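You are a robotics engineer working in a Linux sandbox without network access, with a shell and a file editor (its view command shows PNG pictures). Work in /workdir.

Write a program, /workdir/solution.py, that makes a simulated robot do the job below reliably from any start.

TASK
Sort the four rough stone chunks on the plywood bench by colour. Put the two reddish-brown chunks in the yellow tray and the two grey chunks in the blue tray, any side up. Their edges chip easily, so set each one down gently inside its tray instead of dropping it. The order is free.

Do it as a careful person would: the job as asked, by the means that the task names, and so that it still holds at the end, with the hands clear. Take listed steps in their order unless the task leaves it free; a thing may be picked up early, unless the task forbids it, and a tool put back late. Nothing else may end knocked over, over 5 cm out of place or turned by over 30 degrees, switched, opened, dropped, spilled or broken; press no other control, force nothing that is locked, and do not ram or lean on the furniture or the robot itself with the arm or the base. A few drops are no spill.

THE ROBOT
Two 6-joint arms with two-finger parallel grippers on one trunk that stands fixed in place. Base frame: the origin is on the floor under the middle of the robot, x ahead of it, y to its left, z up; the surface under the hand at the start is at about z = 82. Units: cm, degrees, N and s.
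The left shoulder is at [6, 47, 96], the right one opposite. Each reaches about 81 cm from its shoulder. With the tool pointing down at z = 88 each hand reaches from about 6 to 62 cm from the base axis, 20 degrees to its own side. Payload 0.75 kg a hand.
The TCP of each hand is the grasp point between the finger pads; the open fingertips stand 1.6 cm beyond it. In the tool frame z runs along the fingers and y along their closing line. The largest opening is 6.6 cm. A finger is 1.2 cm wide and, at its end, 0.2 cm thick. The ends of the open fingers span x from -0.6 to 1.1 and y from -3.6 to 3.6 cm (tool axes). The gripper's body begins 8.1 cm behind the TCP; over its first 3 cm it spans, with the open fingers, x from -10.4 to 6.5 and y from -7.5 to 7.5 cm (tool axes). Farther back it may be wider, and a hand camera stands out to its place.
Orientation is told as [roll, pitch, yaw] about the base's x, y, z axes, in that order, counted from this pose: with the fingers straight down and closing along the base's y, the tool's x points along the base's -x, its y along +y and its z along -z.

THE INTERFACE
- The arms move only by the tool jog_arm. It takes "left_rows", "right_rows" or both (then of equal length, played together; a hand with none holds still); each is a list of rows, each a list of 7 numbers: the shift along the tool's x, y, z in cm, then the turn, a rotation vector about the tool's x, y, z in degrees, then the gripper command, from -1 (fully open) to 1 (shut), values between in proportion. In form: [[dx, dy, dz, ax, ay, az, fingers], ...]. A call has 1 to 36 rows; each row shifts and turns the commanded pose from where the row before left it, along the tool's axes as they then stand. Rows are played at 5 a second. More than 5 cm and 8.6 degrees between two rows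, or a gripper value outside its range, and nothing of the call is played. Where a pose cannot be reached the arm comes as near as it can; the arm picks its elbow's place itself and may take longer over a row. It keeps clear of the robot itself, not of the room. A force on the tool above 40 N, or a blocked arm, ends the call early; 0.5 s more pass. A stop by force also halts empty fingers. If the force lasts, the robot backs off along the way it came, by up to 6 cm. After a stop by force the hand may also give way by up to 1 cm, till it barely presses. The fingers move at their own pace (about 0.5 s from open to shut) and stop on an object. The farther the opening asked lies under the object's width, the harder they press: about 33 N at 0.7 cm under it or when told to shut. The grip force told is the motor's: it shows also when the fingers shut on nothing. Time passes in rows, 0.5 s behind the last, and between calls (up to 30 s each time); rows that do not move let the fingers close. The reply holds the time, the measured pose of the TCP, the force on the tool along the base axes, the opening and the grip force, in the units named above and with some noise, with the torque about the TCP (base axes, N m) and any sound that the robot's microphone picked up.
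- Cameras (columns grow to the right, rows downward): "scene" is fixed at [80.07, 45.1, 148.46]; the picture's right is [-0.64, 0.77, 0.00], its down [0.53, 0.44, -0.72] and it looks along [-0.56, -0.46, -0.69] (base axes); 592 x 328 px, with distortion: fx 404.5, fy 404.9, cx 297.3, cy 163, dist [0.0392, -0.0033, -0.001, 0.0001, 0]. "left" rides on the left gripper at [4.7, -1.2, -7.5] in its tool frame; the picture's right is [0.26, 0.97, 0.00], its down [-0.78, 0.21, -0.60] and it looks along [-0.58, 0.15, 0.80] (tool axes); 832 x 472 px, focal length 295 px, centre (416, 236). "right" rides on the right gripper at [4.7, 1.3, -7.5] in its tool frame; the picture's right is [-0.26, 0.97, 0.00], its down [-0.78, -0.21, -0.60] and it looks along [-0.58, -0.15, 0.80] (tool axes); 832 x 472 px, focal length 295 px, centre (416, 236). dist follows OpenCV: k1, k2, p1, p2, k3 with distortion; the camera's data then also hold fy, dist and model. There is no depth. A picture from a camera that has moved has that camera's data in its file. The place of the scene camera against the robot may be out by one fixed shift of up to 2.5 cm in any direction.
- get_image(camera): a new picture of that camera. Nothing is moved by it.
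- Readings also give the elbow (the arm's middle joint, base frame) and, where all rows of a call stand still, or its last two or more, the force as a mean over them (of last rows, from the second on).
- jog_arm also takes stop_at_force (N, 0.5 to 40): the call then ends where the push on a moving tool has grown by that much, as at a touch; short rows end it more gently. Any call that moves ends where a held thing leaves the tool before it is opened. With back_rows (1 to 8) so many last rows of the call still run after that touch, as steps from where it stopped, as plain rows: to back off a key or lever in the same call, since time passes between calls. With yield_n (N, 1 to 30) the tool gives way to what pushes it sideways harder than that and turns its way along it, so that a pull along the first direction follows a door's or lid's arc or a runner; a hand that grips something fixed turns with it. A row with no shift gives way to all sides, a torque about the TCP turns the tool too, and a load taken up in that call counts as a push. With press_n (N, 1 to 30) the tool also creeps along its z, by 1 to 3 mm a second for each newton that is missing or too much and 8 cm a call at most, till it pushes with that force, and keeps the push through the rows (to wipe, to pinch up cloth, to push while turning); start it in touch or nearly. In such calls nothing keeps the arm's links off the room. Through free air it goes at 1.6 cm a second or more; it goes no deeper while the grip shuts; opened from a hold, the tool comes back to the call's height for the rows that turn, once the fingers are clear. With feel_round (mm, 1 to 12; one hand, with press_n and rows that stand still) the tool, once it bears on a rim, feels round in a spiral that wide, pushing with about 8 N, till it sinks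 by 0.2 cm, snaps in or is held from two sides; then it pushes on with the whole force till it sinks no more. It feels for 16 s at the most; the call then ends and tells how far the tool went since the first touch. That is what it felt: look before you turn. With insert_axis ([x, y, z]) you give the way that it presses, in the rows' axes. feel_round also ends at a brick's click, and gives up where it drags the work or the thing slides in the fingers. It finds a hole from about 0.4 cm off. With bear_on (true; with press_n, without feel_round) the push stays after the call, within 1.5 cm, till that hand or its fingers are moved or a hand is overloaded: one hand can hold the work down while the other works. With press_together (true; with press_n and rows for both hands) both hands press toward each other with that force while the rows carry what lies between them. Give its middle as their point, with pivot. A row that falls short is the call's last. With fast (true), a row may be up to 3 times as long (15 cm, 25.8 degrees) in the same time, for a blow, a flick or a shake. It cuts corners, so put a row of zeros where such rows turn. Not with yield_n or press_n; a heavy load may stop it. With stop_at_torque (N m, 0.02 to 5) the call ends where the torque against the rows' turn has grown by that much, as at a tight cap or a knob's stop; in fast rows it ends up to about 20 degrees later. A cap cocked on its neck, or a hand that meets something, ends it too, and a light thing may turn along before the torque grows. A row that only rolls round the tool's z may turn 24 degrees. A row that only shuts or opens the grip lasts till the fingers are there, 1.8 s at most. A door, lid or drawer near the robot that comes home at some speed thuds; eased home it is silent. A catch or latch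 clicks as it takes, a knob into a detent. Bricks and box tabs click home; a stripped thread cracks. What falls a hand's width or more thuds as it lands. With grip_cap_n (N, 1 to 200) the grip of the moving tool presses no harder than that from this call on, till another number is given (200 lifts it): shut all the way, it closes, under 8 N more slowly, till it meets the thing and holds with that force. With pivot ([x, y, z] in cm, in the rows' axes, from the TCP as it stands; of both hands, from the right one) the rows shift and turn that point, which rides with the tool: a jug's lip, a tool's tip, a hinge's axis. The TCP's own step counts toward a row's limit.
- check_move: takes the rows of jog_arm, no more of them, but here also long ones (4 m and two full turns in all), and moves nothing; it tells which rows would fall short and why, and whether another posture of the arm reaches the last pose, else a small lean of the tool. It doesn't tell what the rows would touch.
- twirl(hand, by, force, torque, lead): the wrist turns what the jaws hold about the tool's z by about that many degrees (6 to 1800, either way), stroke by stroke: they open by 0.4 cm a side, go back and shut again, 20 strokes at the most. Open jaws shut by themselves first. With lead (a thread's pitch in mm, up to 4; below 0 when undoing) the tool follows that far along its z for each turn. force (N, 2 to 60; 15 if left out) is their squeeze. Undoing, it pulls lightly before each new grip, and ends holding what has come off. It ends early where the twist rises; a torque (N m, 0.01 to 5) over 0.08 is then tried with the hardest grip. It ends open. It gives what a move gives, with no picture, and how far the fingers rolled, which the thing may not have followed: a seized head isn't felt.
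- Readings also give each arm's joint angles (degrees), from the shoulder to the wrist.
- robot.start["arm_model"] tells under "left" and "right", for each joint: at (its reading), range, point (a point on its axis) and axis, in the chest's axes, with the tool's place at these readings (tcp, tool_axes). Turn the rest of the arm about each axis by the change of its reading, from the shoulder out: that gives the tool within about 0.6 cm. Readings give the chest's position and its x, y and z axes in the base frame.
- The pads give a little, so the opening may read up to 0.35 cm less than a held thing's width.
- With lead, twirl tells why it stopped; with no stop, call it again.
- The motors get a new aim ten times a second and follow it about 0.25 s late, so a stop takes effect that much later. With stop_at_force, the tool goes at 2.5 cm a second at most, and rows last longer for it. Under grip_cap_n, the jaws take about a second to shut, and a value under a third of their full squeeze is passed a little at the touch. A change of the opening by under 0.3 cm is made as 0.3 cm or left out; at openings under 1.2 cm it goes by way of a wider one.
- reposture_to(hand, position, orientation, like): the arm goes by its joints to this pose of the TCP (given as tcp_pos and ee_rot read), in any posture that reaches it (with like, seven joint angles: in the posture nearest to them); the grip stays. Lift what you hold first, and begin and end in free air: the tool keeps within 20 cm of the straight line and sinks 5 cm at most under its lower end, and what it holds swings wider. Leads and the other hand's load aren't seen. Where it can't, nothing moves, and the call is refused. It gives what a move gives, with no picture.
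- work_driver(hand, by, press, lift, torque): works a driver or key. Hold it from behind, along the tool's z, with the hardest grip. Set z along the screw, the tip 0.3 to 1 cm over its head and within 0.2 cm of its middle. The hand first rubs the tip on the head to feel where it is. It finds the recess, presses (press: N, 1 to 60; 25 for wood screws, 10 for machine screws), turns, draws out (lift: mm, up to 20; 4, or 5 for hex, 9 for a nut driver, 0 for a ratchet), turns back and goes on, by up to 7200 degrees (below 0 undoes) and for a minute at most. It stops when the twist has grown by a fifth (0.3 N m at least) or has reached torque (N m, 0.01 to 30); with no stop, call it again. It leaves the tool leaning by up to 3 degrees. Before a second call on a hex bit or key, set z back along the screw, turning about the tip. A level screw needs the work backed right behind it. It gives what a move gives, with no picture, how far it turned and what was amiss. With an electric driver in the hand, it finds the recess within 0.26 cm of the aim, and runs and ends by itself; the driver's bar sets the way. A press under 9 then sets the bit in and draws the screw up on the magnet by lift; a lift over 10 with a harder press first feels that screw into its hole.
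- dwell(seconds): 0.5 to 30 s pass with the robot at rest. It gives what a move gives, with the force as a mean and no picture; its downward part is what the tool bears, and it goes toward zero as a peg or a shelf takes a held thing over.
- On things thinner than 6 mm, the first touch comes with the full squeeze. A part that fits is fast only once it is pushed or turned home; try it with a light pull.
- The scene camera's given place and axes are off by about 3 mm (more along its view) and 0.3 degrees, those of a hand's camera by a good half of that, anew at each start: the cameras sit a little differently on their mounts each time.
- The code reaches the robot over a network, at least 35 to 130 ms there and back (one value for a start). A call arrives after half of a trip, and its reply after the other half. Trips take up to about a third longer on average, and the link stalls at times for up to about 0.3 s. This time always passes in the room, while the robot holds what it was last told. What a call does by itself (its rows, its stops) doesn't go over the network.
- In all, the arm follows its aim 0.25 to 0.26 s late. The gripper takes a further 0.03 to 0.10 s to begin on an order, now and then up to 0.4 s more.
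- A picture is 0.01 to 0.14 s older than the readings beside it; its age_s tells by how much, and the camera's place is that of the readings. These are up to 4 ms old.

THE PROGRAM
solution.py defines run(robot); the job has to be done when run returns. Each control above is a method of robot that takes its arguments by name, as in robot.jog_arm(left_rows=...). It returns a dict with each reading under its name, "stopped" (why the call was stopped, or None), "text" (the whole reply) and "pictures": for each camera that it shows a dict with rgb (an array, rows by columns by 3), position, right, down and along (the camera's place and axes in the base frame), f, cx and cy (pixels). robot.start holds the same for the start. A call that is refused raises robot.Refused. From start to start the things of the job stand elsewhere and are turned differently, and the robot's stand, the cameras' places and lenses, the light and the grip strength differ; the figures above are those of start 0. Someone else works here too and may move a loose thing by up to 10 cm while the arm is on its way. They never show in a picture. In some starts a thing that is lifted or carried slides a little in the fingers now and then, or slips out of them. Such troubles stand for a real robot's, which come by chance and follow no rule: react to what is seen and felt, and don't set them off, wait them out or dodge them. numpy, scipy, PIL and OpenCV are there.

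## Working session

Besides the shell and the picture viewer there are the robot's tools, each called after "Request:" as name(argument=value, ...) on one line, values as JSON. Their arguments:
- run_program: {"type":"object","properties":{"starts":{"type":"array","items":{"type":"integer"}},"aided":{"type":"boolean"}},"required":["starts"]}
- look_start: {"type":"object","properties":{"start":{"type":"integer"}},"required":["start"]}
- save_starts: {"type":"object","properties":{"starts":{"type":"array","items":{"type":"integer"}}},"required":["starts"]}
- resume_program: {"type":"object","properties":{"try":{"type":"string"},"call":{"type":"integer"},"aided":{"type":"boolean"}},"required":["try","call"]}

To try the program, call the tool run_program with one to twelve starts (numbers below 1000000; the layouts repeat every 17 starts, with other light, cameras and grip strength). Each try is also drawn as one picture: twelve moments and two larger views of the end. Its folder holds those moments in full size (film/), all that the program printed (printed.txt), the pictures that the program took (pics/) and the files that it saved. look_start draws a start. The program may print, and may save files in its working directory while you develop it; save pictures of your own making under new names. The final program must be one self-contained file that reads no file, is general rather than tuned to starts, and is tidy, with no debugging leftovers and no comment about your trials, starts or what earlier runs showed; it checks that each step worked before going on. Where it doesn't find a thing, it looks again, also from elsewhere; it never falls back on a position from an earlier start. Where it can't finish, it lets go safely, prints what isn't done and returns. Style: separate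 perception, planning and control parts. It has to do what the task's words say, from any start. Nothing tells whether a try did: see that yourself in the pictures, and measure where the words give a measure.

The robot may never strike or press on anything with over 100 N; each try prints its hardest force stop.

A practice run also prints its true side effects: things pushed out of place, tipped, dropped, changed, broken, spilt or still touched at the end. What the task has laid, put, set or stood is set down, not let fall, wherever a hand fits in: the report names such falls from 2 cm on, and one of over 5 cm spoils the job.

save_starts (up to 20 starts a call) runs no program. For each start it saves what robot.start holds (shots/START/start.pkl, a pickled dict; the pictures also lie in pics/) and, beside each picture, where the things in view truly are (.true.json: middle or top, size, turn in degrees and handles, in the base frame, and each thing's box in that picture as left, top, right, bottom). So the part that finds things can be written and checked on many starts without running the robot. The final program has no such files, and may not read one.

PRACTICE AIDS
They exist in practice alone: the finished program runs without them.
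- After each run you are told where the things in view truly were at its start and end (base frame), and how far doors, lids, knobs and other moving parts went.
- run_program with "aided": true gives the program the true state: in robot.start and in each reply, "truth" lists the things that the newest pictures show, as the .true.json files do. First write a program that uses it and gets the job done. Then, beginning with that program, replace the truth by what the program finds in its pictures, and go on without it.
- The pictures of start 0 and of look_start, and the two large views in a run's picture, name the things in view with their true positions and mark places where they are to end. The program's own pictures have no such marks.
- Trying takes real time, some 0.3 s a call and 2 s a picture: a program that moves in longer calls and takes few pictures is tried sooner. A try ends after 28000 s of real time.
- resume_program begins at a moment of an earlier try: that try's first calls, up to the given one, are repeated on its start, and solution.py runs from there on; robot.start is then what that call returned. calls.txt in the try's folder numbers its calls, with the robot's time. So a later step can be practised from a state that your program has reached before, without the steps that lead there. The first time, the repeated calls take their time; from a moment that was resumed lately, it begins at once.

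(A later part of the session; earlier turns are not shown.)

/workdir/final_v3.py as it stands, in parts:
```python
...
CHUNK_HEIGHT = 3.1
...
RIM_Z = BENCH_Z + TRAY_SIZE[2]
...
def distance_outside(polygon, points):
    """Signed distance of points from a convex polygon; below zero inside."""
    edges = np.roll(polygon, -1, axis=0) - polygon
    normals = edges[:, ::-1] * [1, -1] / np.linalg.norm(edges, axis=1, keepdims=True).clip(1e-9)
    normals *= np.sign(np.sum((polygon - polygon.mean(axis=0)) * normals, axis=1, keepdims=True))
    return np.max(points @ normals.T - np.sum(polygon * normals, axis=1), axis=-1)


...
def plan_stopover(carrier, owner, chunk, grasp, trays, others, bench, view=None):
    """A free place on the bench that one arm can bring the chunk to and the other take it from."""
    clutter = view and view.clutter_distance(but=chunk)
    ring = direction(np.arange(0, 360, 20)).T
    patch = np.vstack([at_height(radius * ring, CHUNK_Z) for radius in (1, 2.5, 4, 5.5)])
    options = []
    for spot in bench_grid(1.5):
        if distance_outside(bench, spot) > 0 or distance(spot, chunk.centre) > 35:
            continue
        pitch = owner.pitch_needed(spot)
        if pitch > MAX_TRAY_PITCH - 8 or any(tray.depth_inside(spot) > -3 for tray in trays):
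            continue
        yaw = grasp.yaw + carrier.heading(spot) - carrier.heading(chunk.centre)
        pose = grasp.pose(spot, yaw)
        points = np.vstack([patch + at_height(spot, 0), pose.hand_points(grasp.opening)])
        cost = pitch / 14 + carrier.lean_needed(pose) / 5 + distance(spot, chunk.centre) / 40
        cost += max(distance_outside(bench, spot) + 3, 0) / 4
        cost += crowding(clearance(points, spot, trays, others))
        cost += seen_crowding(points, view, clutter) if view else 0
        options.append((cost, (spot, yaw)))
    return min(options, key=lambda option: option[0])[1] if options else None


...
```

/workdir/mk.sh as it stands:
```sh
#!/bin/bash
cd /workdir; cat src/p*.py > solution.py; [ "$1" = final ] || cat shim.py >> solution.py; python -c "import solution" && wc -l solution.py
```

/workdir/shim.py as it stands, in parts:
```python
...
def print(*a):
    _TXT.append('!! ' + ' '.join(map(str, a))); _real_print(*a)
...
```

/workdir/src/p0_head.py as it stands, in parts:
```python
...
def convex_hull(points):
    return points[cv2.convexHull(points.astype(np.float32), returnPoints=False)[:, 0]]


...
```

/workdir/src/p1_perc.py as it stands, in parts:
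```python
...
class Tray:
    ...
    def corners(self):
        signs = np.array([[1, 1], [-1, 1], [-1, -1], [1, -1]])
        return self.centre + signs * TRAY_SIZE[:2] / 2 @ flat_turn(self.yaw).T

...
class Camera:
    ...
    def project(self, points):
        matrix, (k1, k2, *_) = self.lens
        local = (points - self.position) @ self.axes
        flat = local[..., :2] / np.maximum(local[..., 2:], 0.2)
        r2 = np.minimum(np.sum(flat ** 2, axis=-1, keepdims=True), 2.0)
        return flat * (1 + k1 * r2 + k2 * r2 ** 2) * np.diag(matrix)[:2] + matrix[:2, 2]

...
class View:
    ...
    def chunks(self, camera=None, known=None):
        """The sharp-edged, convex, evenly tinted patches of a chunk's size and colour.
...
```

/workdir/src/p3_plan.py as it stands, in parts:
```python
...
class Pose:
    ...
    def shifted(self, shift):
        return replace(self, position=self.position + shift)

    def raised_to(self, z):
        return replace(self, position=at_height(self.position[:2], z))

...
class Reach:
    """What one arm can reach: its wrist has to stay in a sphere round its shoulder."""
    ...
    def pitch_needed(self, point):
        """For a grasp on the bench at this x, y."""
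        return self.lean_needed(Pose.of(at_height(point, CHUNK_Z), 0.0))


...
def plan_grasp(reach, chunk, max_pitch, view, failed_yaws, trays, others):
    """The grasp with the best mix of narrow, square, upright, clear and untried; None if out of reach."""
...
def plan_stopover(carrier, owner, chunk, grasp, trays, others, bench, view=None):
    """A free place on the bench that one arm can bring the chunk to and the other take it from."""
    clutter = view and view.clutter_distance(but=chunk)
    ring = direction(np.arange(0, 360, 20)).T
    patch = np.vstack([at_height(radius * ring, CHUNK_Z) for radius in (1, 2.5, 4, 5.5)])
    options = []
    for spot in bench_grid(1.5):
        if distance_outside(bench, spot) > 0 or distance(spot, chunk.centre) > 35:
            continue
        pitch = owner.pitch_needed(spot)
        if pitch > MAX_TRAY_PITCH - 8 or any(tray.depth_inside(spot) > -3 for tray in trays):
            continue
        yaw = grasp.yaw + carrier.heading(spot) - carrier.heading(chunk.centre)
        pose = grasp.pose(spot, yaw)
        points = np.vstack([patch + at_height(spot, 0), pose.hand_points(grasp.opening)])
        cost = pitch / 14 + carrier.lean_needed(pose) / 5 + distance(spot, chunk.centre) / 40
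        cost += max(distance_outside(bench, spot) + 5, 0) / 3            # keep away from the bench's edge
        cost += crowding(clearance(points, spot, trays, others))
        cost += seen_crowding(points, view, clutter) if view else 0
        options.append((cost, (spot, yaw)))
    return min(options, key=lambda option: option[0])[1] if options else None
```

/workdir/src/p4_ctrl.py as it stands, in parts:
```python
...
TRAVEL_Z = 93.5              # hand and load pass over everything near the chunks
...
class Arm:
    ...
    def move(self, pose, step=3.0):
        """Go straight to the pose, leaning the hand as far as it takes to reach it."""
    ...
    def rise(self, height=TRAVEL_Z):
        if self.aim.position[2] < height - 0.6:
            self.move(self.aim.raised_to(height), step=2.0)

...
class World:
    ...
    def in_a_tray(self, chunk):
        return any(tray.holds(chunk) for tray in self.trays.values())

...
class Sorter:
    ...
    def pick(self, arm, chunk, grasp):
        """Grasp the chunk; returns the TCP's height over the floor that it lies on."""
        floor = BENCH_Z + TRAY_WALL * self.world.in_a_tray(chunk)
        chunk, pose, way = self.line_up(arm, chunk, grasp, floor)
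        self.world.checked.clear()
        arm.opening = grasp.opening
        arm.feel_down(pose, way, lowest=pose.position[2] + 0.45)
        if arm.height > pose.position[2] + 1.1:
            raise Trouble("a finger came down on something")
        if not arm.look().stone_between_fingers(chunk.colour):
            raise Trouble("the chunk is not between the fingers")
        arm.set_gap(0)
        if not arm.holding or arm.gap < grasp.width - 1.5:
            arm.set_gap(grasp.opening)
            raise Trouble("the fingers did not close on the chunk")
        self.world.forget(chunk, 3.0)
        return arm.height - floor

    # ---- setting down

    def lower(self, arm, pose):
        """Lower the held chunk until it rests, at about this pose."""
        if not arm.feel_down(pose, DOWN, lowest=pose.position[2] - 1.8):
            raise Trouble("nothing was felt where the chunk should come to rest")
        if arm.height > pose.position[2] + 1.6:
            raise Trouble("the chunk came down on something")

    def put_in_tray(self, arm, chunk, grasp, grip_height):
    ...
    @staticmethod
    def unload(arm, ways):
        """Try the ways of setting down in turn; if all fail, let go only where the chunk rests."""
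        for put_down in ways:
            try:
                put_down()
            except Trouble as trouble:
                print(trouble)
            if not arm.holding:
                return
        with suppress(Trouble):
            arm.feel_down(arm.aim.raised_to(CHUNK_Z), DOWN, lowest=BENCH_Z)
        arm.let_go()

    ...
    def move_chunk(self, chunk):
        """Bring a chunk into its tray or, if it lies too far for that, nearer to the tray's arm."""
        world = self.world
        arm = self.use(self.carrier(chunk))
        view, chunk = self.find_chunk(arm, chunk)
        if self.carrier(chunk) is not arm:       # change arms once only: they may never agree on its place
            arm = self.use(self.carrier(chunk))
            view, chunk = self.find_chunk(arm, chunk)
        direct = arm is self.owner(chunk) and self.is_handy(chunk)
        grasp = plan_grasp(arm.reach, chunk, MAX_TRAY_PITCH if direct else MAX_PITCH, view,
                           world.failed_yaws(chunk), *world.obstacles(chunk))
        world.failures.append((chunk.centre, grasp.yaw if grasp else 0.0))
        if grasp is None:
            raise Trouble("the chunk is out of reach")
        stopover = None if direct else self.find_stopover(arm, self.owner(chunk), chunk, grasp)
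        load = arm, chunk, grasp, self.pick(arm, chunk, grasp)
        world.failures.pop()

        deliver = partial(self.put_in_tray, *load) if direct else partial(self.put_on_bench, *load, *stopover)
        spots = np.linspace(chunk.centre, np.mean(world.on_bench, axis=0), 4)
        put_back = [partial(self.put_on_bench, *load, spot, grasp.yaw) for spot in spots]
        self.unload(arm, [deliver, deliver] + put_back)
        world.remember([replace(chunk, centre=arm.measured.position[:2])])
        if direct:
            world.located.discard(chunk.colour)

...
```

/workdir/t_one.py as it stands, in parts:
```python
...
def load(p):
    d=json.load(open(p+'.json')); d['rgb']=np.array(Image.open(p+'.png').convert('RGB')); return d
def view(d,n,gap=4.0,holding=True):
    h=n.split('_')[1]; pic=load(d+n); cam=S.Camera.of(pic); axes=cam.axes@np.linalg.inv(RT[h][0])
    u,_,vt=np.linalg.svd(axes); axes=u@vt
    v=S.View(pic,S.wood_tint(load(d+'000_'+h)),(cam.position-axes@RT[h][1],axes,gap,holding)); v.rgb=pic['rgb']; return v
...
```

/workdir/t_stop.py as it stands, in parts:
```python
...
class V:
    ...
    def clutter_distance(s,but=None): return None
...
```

```bash
cd /workdir && cat > t_stop2.py <<'E'
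import sys,pickle,json,numpy as np,importlib,cv2,t_one
from PIL import Image
d='runs/029_start10223/pics/'
st=pickle.load(open('shots/6/start.pkl','rb'))
for m in sys.argv[1:]:
    S=importlib.import_module(m); t_one.S=S
    R={h:S.Reach(st['arm_model'][h],np.array(st['chest position'])) for h in ('left','right')}
    v0=t_one.view(d,'198_left',6.6,False); v=t_one.view(d,'201_left',6.6,False)
    c=[c for c in v0.chunks() if c.colour=='grey' and c.centre[0]>50][0]
    tr=[S.Tray('yellow',np.array([45.2,30.1]),67.),S.Tray('blue',np.array([43.9,-14.3]),33.)]
    on=[p for t in tr for p in (t.corners()+3*t.centre)/4]+[np.array(p) for p in ([50.5,13],[42.8,12.2],[40,18],[41.5,2],[55.6,6.2])]
    g=S.plan_grasp(R['left'],c,45,v0,[],tr,[])
    H=S.convex_hull(np.array(on))
    a=S.plan_stopover(R['left'],R['right'],c,g,tr,[],H); b=S.plan_stopover(R['left'],R['right'],c,g,tr,[],H,v)
    print(m,c.centre,g.yaw,g.pitch,a,b,R['right'].pitch_needed(b[0]))
    cl=v.clutter_distance(but=c); im=v.rgb.copy(); im[cl==0]=(255,0,255); im[v.unsure]//=3
    for x in range(36,52,3):
        for y in range(-6,10,3):
            p=v.read_camera.project(np.array([x,y,82.])); cv2.circle(im,tuple(map(int,p)),2,(0,255,0) if (x,y)!=(36,-6) else (255,255,255),-1)
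    Image.fromarray(im).save('v_one.png')
E
python3 t_stop2.py final_v3 solution
```

```text
final_v3 [55.56  5.06] -4.234457050655394 30 (array([43.5,  0.5]), np.float64(-15.109481787564548)) (array([42. ,  3.5]), np.float64(-14.382841346684991)) 14
solution [55.56  5.06] -4.234457050655394 30 (array([45.,  2.]), np.float64(-13.079314413932941)) (array([42. ,  3.5]), np.float64(-14.382841346684991)) 14
```

View /workdir/v_one.png

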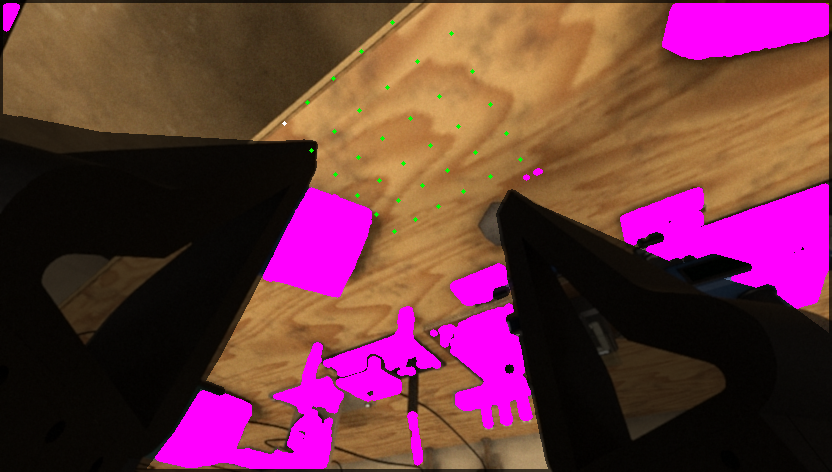

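```bash
cd /workdir && python3 - <<'E'
p='/workdir/src/p3_plan.py'; s=open(p).read()
old='''        cost += max(distance_outside(bench, spot) + 3, 0) / 4
'''
new='''        cost += max(distance_outside(bench, spot) + 5, 0) / 3            # keep away from the bench's edge
'''
assert new in s; open(p,'w').write(s.replace(new,old))

p='/workdir/src/p4_ctrl.py'; s=open(p).read()
def rep(a,b):
    global s
    assert s.count(a)==1,a
    s=s.replace(a,b)
rep('''        return arm.height - floor

''','''        return arm.height - floor

    def lift(self, arm, chunk):
        """Lift the chunk; near the bench's front edge, bring it in over the bench on the way up."""
        inward = min(np.mean(self.world.on_bench, axis=0)[0] - chunk.centre[0], 5.0)
        if inward > 1 and not self.world.in_a_tray(chunk):
            arm.rise(RIM_Z + CHUNK_HEIGHT)
            arm.move(arm.aim.raised_to(TRAVEL_Z).shifted([inward, 0, 0]), step=2.0)
        arm.rise()

''')
rep('''    def unload(arm, ways):
        """Try the ways of setting down in turn; if all fail, let go only where the chunk rests."""
        for put_down in ways:
            try:
                put_down()
''','''    def unload(arm, steps):
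        """Try the steps in turn till the hand is empty; if all fail, let go only where the chunk rests."""
        for step in steps:
            try:
                step()
''')
rep('''self.unload(arm, [deliver, deliver] + put_back)''','''self.unload(arm, [partial(self.lift, arm, chunk), deliver, deliver] + put_back)''')
open(p,'w').write(s)
E
./mk.sh && diff <(cat src/p*.py) final_v3.py
```

```text
1310 solution.py
1107,1114d1106
<     def lift(self, arm, chunk):
<         """Lift the chunk; near the bench's front edge, bring it in over the bench on the way up."""
<         inward = min(np.mean(self.world.on_bench, axis=0)[0] - chunk.centre[0], 5.0)
<         if inward > 1 and not self.world.in_a_tray(chunk):
<             arm.rise(RIM_Z + CHUNK_HEIGHT)
<             arm.move(arm.aim.raised_to(TRAVEL_Z).shifted([inward, 0, 0]), step=2.0)
<         arm.rise()
< 
1158,1160c1150,1152
<     def unload(arm, steps):
<         """Try the steps in turn till the hand is empty; if all fail, let go only where the chunk rests."""
<         for step in steps:
---
>     def unload(arm, ways):
>         """Try the ways of setting down in turn; if all fail, let go only where the chunk rests."""
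>         for put_down in ways:
1162c1154
<                 step()
---
>                 put_down()
1216c1208
<         self.unload(arm, [partial(self.lift, arm, chunk), deliver, deliver] + put_back)
---
>         self.unload(arm, [deliver, deliver] + put_back)
```

Request:
run_program(starts=[10223,10213,10220,10224])

```text
start 10223: the program ran to its end; ended at 246 s after 233 calls; force stops 0; side effects: none; picture: runs/031_start10223/film.png
truly, at the start (base frame, cm): rock sample middle [42.8, 12.2, 83.5], turned -97.0 degrees; parts tray middle [45.2, 30.1, 84.0], turned 68.0 degrees; rock sample middle [41.2, 2.1, 83.5], turned -97.0 degrees; parts tray middle [43.9, -14.3, 84.0], turned 33.0 degrees; rock sample middle [50.2, 13.1, 83.5], turned -166.0 degrees; rock sample middle [55.6, 6.2, 83.5], turned 160.0 degrees; circuit board middle [64.2, 19.1, 82.8], turned -92.0 degrees; battery cell middle [64.0, -12.9, 85.2], turned -70.0 degrees; blue servo horn middle [63.7, 35.6, 86.3], turned to -40.0 degrees (shut -80.0, open 80.0); circuit board middle [64.2, 9.1, 82.8], turned -90.0 degrees; circuit board middle [64.2, -0.9, 82.8], turned -89.0 degrees; servo middle [64.0, 37.1, 83.8], turned -86.0 degrees; red servo horn middle [64.3, 43.7, 86.3], turned to 50.0 degrees (shut -80.0, open 80.0); battery cell middle [64.0, -30.9, 85.2], turned -70.0 degrees; servo tester dial middle [75.0, 24.0, 88.2], turned to 0.0 degrees (shut 0.0, open 120.0); servo middle [64.0, 45.1, 83.8], turned -96.0 degrees
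truly, at the end (base frame, cm): rock sample middle [43.8, 26.8, 83.9], turned -83.0 degrees; parts tray middle [45.3, 30.0, 84.0], turned 67.0 degrees; rock sample middle [46.1, -12.9, 83.9], turned -139.0 degrees; parts tray middle [43.3, -14.8, 84.0], turned 32.0 degrees; rock sample middle [46.6, 32.7, 83.9], turned 75.0 degrees; rock sample middle [40.6, -16.0, 83.9], turned 98.0 degrees; red servo horn middle [64.3, 43.7, 86.3], turned to 50.0 degrees (shut -80.0, open 80.0); iron lead middle [44.7, -72.1, 82.7]; servo middle [64.0, 45.1, 83.8], turned -96.0 degrees; soldering station switch middle [58.8, -64.0, 86.0], turned to -0.0 degrees (shut 0.0, open 24.0); battery cell middle [64.0, -30.9, 85.2], turned -70.0 degrees; soldering station heat dial middle [58.2, -70.8, 85.4], turned to 0.0 degrees (shut 0.0, open 120.0)
truly, parts that move: blue servo horn turns from -80 (shut) to 80 (open) degrees: -40 at the start, -40 to -40 on the way, -40 at the end; red servo horn turns from -80 (shut) to 80 (open) degrees: 50 at the start, 50 to 50 on the way, 50 at the end; servo tester dial turns from 0 (shut) to 120 (open) degrees: 0 at the start, 0 to 0 on the way, 0 at the end; board programmer flash key slides from 0 (shut) to 3 (open) mm: -0 at the start, -0 to -0 on the way, -0 at the end; soldering station switch turns from 0 (shut) to 24 (open) degrees: -0 at the start, -0 to -0 on the way, -0 at the end; soldering station heat dial turns from 0 (shut) to 120 (open) degrees: 0 at the start, 0 to 0 on the way, 0 at the end; cell tester contact arm turns from 0 (shut) to 110 (open) degrees: 110 at the start, 110 to 110 on the way, 110 at the end; cell tester test key slides from 0 (shut) to 3 (open) mm: -0 at the start, -0 to -0 on the way, -0 at the end
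Done: 2 of 2 red chunks are known to lie in the yellow tray.
Done: 2 of 2 grey chunks are known to lie in the blue tray.

start 10213: the program ran to its end; ended at 240 s after 236 calls; force stops 0; side effects: none; picture: runs/031_start10213/film.png
truly, at the start (base frame, cm): rock sample middle [36.4, 12.6, 83.5], turned -6.0 degrees; parts tray middle [38.5, 35.9, 84.0], turned 121.0 degrees; rock sample middle [34.7, 2.1, 83.5], turned -101.0 degrees; parts tray middle [39.3, -20.0, 84.0], turned -169.0 degrees; rock sample middle [45.0, 7.1, 83.5], turned 178.0 degrees; rock sample middle [45.3, -4.3, 83.5], turned 73.0 degrees; battery cell middle [51.8, -17.0, 85.2], turned -70.0 degrees; circuit board middle [52.0, -5.0, 82.8], turned -89.0 degrees; circuit board middle [52.0, 5.0, 82.8], turned -90.0 degrees; board programmer flash key middle [64.2, -7.5, 86.5], slid to -0.0 (shut 0.0, open 0.3); circuit board middle [52.0, 15.0, 82.8], turned -92.0 degrees; blue servo horn middle [51.5, 31.5, 86.3], turned to -40.0 degrees (shut -80.0, open 80.0); battery cell middle [51.8, -35.0, 85.2], turned -70.0 degrees; cell tester contact arm middle [67.4, -20.0, 93.5], turned to 110.0 degrees (shut 0.0, open 110.0); board programmer safety lid middle [66.3, 4.8, 87.6], turned to -0.0 degrees (shut 0.0, open 100.0); servo middle [51.8, 33.0, 83.8], turned -86.0 degrees
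truly, at the end (base frame, cm): rock sample middle [37.1, 38.7, 83.6], turned -70.0 degrees; parts tray middle [38.2, 36.0, 84.0], turned 122.0 degrees; rock sample middle [42.8, -18.8, 83.9], turned -176.0 degrees; parts tray middle [39.2, -19.6, 84.0], turned -171.0 degrees; rock sample middle [40.2, 32.7, 83.9], turned 136.0 degrees; rock sample middle [36.5, -19.8, 83.9], turned 79.0 degrees; servo middle [51.8, 41.0, 83.8], turned -96.0 degrees; blue servo horn middle [51.5, 31.5, 86.3], turned to -40.0 degrees (shut -80.0, open 80.0); battery cell middle [51.8, -35.0, 85.2], turned -70.0 degrees; servo middle [51.8, 33.0, 83.8], turned -86.0 degrees; soldering station switch middle [48.8, -64.0, 86.0], turned to -0.0 degrees (shut 0.0, open 24.0); iron lead middle [34.7, -72.1, 82.7]; soldering station heat dial middle [48.2, -70.8, 85.4], turned to 0.0 degrees (shut 0.0, open 120.0); battery cell middle [51.8, -17.0, 85.2], turned -70.0 degrees; encoder test rig zero key middle [68.3, -51.0, 99.5], slid to -0.0 (shut 0.0, open 0.3); encoder test rig handwheel middle [67.6, -46.0, 90.3], turned to 0.0 degrees (shut 0.0, open 360.0)
truly, parts that move: board programmer flash key slides from 0 (shut) to 3 (open) mm: -0 at the start, -0 to -0 on the way, -0 at the end; blue servo horn turns from -80 (shut) to 80 (open) degrees: -40 at the start, -40 to -40 on the way, -40 at the end; cell tester contact arm turns from 0 (shut) to 110 (open) degrees: 110 at the start, 110 to 110 on the way, 110 at the end; board programmer safety lid turns from 0 (shut) to 100 (open) degrees: -0 at the start, -0 to -0 on the way, -0 at the end; red servo horn turns from -80 (shut) to 80 (open) degrees: 50 at the start, 50 to 50 on the way, 50 at the end; cell tester test key slides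 from 0 (shut) to 3 (open) mm: -0 at the start, -0 to -0 on the way, -0 at the end; soldering station switch turns from 0 (shut) to 24 (open) degrees: -0 at the start, -0 to -0 on the way, -0 at the end; soldering station heat dial turns from 0 (shut) to 120 (open) degrees: 0 at the start, 0 to 0 on the way, 0 at the end
the chunk slipped out of the fingers
the chunk slipped out of the fingers
Done: 2 of 2 red chunks are known to lie in the yellow tray.
Done: 2 of 2 grey chunks are known to lie in the blue tray.

start 10220: the program ran to its end; ended at 212 s after 194 calls; force stops 0; side effects: none; picture: runs/031_start10220/film.png
truly, at the start (base frame, cm): rock sample middle [33.4, 0.1, 83.5], turned -165.0 degrees; parts tray middle [39.5, 24.2, 84.0], turned -6.0 degrees; rock sample middle [34.2, -7.0, 83.5], turned -177.0 degrees; parts tray middle [38.9, -21.7, 84.0], turned 57.0 degrees; rock sample middle [45.6, 7.6, 83.5], turned 28.0 degrees; rock sample middle [42.0, -3.0, 83.5], turned 101.0 degrees; battery cell middle [55.3, -17.0, 85.2], turned -70.0 degrees; circuit board middle [55.5, 15.0, 82.8], turned -92.0 degrees; circuit board middle [55.5, 5.0, 82.8], turned -90.0 degrees; circuit board middle [55.5, -5.0, 82.8], turned -89.0 degrees; blue servo horn middle [55.0, 31.5, 86.3], turned to -40.0 degrees (shut -80.0, open 80.0); servo middle [55.3, 33.0, 83.8], turned -86.0 degrees; battery cell middle [55.3, -35.0, 85.2], turned -70.0 degrees; red servo horn middle [55.6, 39.6, 86.3], turned to 50.0 degrees (shut -80.0, open 80.0); servo middle [55.3, 41.0, 83.8], turned -96.0 degrees; board programmer flash key middle [69.2, -7.5, 86.5], slid to -0.0 (shut 0.0, open 0.3)
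truly, at the end (base frame, cm): rock sample middle [42.9, 23.5, 83.9], turned -173.0 degrees; parts tray middle [39.6, 24.1, 84.0], turned -6.0 degrees; rock sample middle [37.6, -23.6, 83.9], turned -160.0 degrees; parts tray middle [38.6, -21.9, 84.0], turned 55.0 degrees; rock sample middle [36.7, 24.0, 83.9], turned 7.0 degrees; rock sample middle [40.5, -18.8, 83.9], turned 122.0 degrees; red servo horn middle [55.6, 39.6, 86.3], turned to 50.0 degrees (shut -80.0, open 80.0); battery cell middle [55.3, -35.0, 85.2], turned -70.0 degrees; servo middle [55.3, 41.0, 83.8], turned -96.0 degrees; blue servo horn middle [55.0, 31.5, 86.3], turned to -40.0 degrees (shut -80.0, open 80.0); servo middle [55.3, 33.0, 83.8], turned -86.0 degrees; soldering station switch middle [53.8, -64.0, 86.0], turned to -0.0 degrees (shut 0.0, open 24.0); iron lead middle [39.7, -72.1, 82.7]; battery cell middle [55.3, -17.0, 85.2], turned -70.0 degrees; circuit board middle [55.5, 15.0, 82.8], turned -92.0 degrees; encoder test rig zero key middle [73.3, -51.0, 99.5], slid to -0.0 (shut 0.0, open 0.3)
truly, parts that move: blue servo horn turns from -80 (shut) to 80 (open) degrees: -40 at the start, -40 to -40 on the way, -40 at the end; red servo horn turns from -80 (shut) to 80 (open) degrees: 50 at the start, 50 to 50 on the way, 50 at the end; board programmer flash key slides from 0 (shut) to 3 (open) mm: -0 at the start, -0 to -0 on the way, -0 at the end; cell tester contact arm turns from 0 (shut) to 110 (open) degrees: 110 at the start, 110 to 110 on the way, 110 at the end; cell tester test key slides from 0 (shut) to 3 (open) mm: -0 at the start, -0 to -0 on the way, -0 at the end; encoder test rig handwheel turns from 0 (shut) to 360 (open) degrees: 0 at the start, 0 to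 0 on the way, 0 at the end; servo tester dial turns from 0 (shut) to 120 (open) degrees: 0 at the start, 0 to 0 on the way, 0 at the end; board programmer safety lid turns from 0 (shut) to 100 (open) degrees: -0 at the start, -0 to -0 on the way, -0 at the end
Done: 2 of 2 red chunks are known to lie in the yellow tray.
Done: 2 of 2 grey chunks are known to lie in the blue tray.

start 10224: the program ran to its end; ended at 217 s after 218 calls; force stops 0; side effects: none; picture: runs/031_start10224/film.png
truly, at the start (base frame, cm): rock sample middle [42.5, 15.6, 83.5], turned 33.0 degrees; parts tray middle [39.6, 29.8, 84.0], turned 122.0 degrees; rock sample middle [34.8, 3.6, 83.5], turned -140.0 degrees; parts tray middle [39.2, -24.6, 84.0], turned 5.0 degrees; rock sample middle [34.0, 11.9, 83.5], turned -132.0 degrees; rock sample middle [47.0, -6.6, 83.5], turned -136.0 degrees; blue servo horn middle [54.9, 26.5, 86.3], turned to -40.0 degrees (shut -80.0, open 80.0); servo middle [55.2, 28.0, 83.8], turned -86.0 degrees; circuit board middle [55.4, 10.0, 82.8], turned -92.0 degrees; circuit board middle [55.4, -10.0, 82.8], turned -89.0 degrees; battery cell middle [55.2, -22.0, 85.2], turned -70.0 degrees; circuit board middle [55.4, 0.0, 82.8], turned -90.0 degrees; servo middle [55.2, 36.0, 83.8], turned -96.0 degrees; servo tester dial middle [70.0, 19.0, 88.2], turned to 0.0 degrees (shut 0.0, open 120.0); board programmer flash key middle [69.2, -12.5, 86.5], slid to -0.0 (shut 0.0, open 0.3); battery cell middle [55.2, -40.0, 85.2], turned -70.0 degrees
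truly, at the end (base frame, cm): rock sample middle [41.1, 26.7, 83.9], turned 4.0 degrees; parts tray middle [39.0, 29.8, 84.0], turned 123.0 degrees; rock sample middle [36.2, -24.7, 83.9], turned 130.0 degrees; parts tray middle [39.2, -24.5, 84.0], turned 5.0 degrees; rock sample middle [37.9, 31.7, 84.3], turned -59.0 degrees; rock sample middle [42.4, -23.8, 83.9], turned -124.0 degrees; battery cell middle [55.2, -40.0, 85.2], turned -70.0 degrees; servo middle [55.2, 36.0, 83.8], turned -96.0 degrees; blue servo horn middle [54.9, 26.5, 86.3], turned to -40.0 degrees (shut -80.0, open 80.0); servo middle [55.2, 28.0, 83.8], turned -86.0 degrees; battery cell middle [55.2, -22.0, 85.2], turned -70.0 degrees; iron lead middle [39.7, -77.1, 82.7]
truly, parts that move: blue servo horn turns from -80 (shut) to 80 (open) degrees: -40 at the start, -40 to -40 on the way, -40 at the end; servo tester dial turns from 0 (shut) to 120 (open) degrees: 0 at the start, 0 to 0 on the way, 0 at the end; board programmer flash key slides from 0 (shut) to 3 (open) mm: -0 at the start, -0 to -0 on the way, -0 at the end; board programmer safety lid turns from 0 (shut) to 100 (open) degrees: -0 at the start, -0 to -0 on the way, -0 at the end; cell tester contact arm turns from 0 (shut) to 110 (open) degrees: 110 at the start, 110 to 110 on the way, 110 at the end; cell tester test key slides from 0 (shut) to 3 (open) mm: -0 at the start, -0 to -0 on the way, -0 at the end; board programmer firmware dial turns from 0 (shut) to 120 (open) degrees: 0 at the start, 0 to 0 on the way, 0 at the end; red servo horn turns from -80 (shut) to 80 (open) degrees: 50 at the start, 50 to 50 on the way, 50 at the end
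the chunk slipped out of the fingers
Done: 2 of 2 red chunks are known to lie in the yellow tray.
Done: 2 of 2 grey chunks are known to lie in the blue tray.
```

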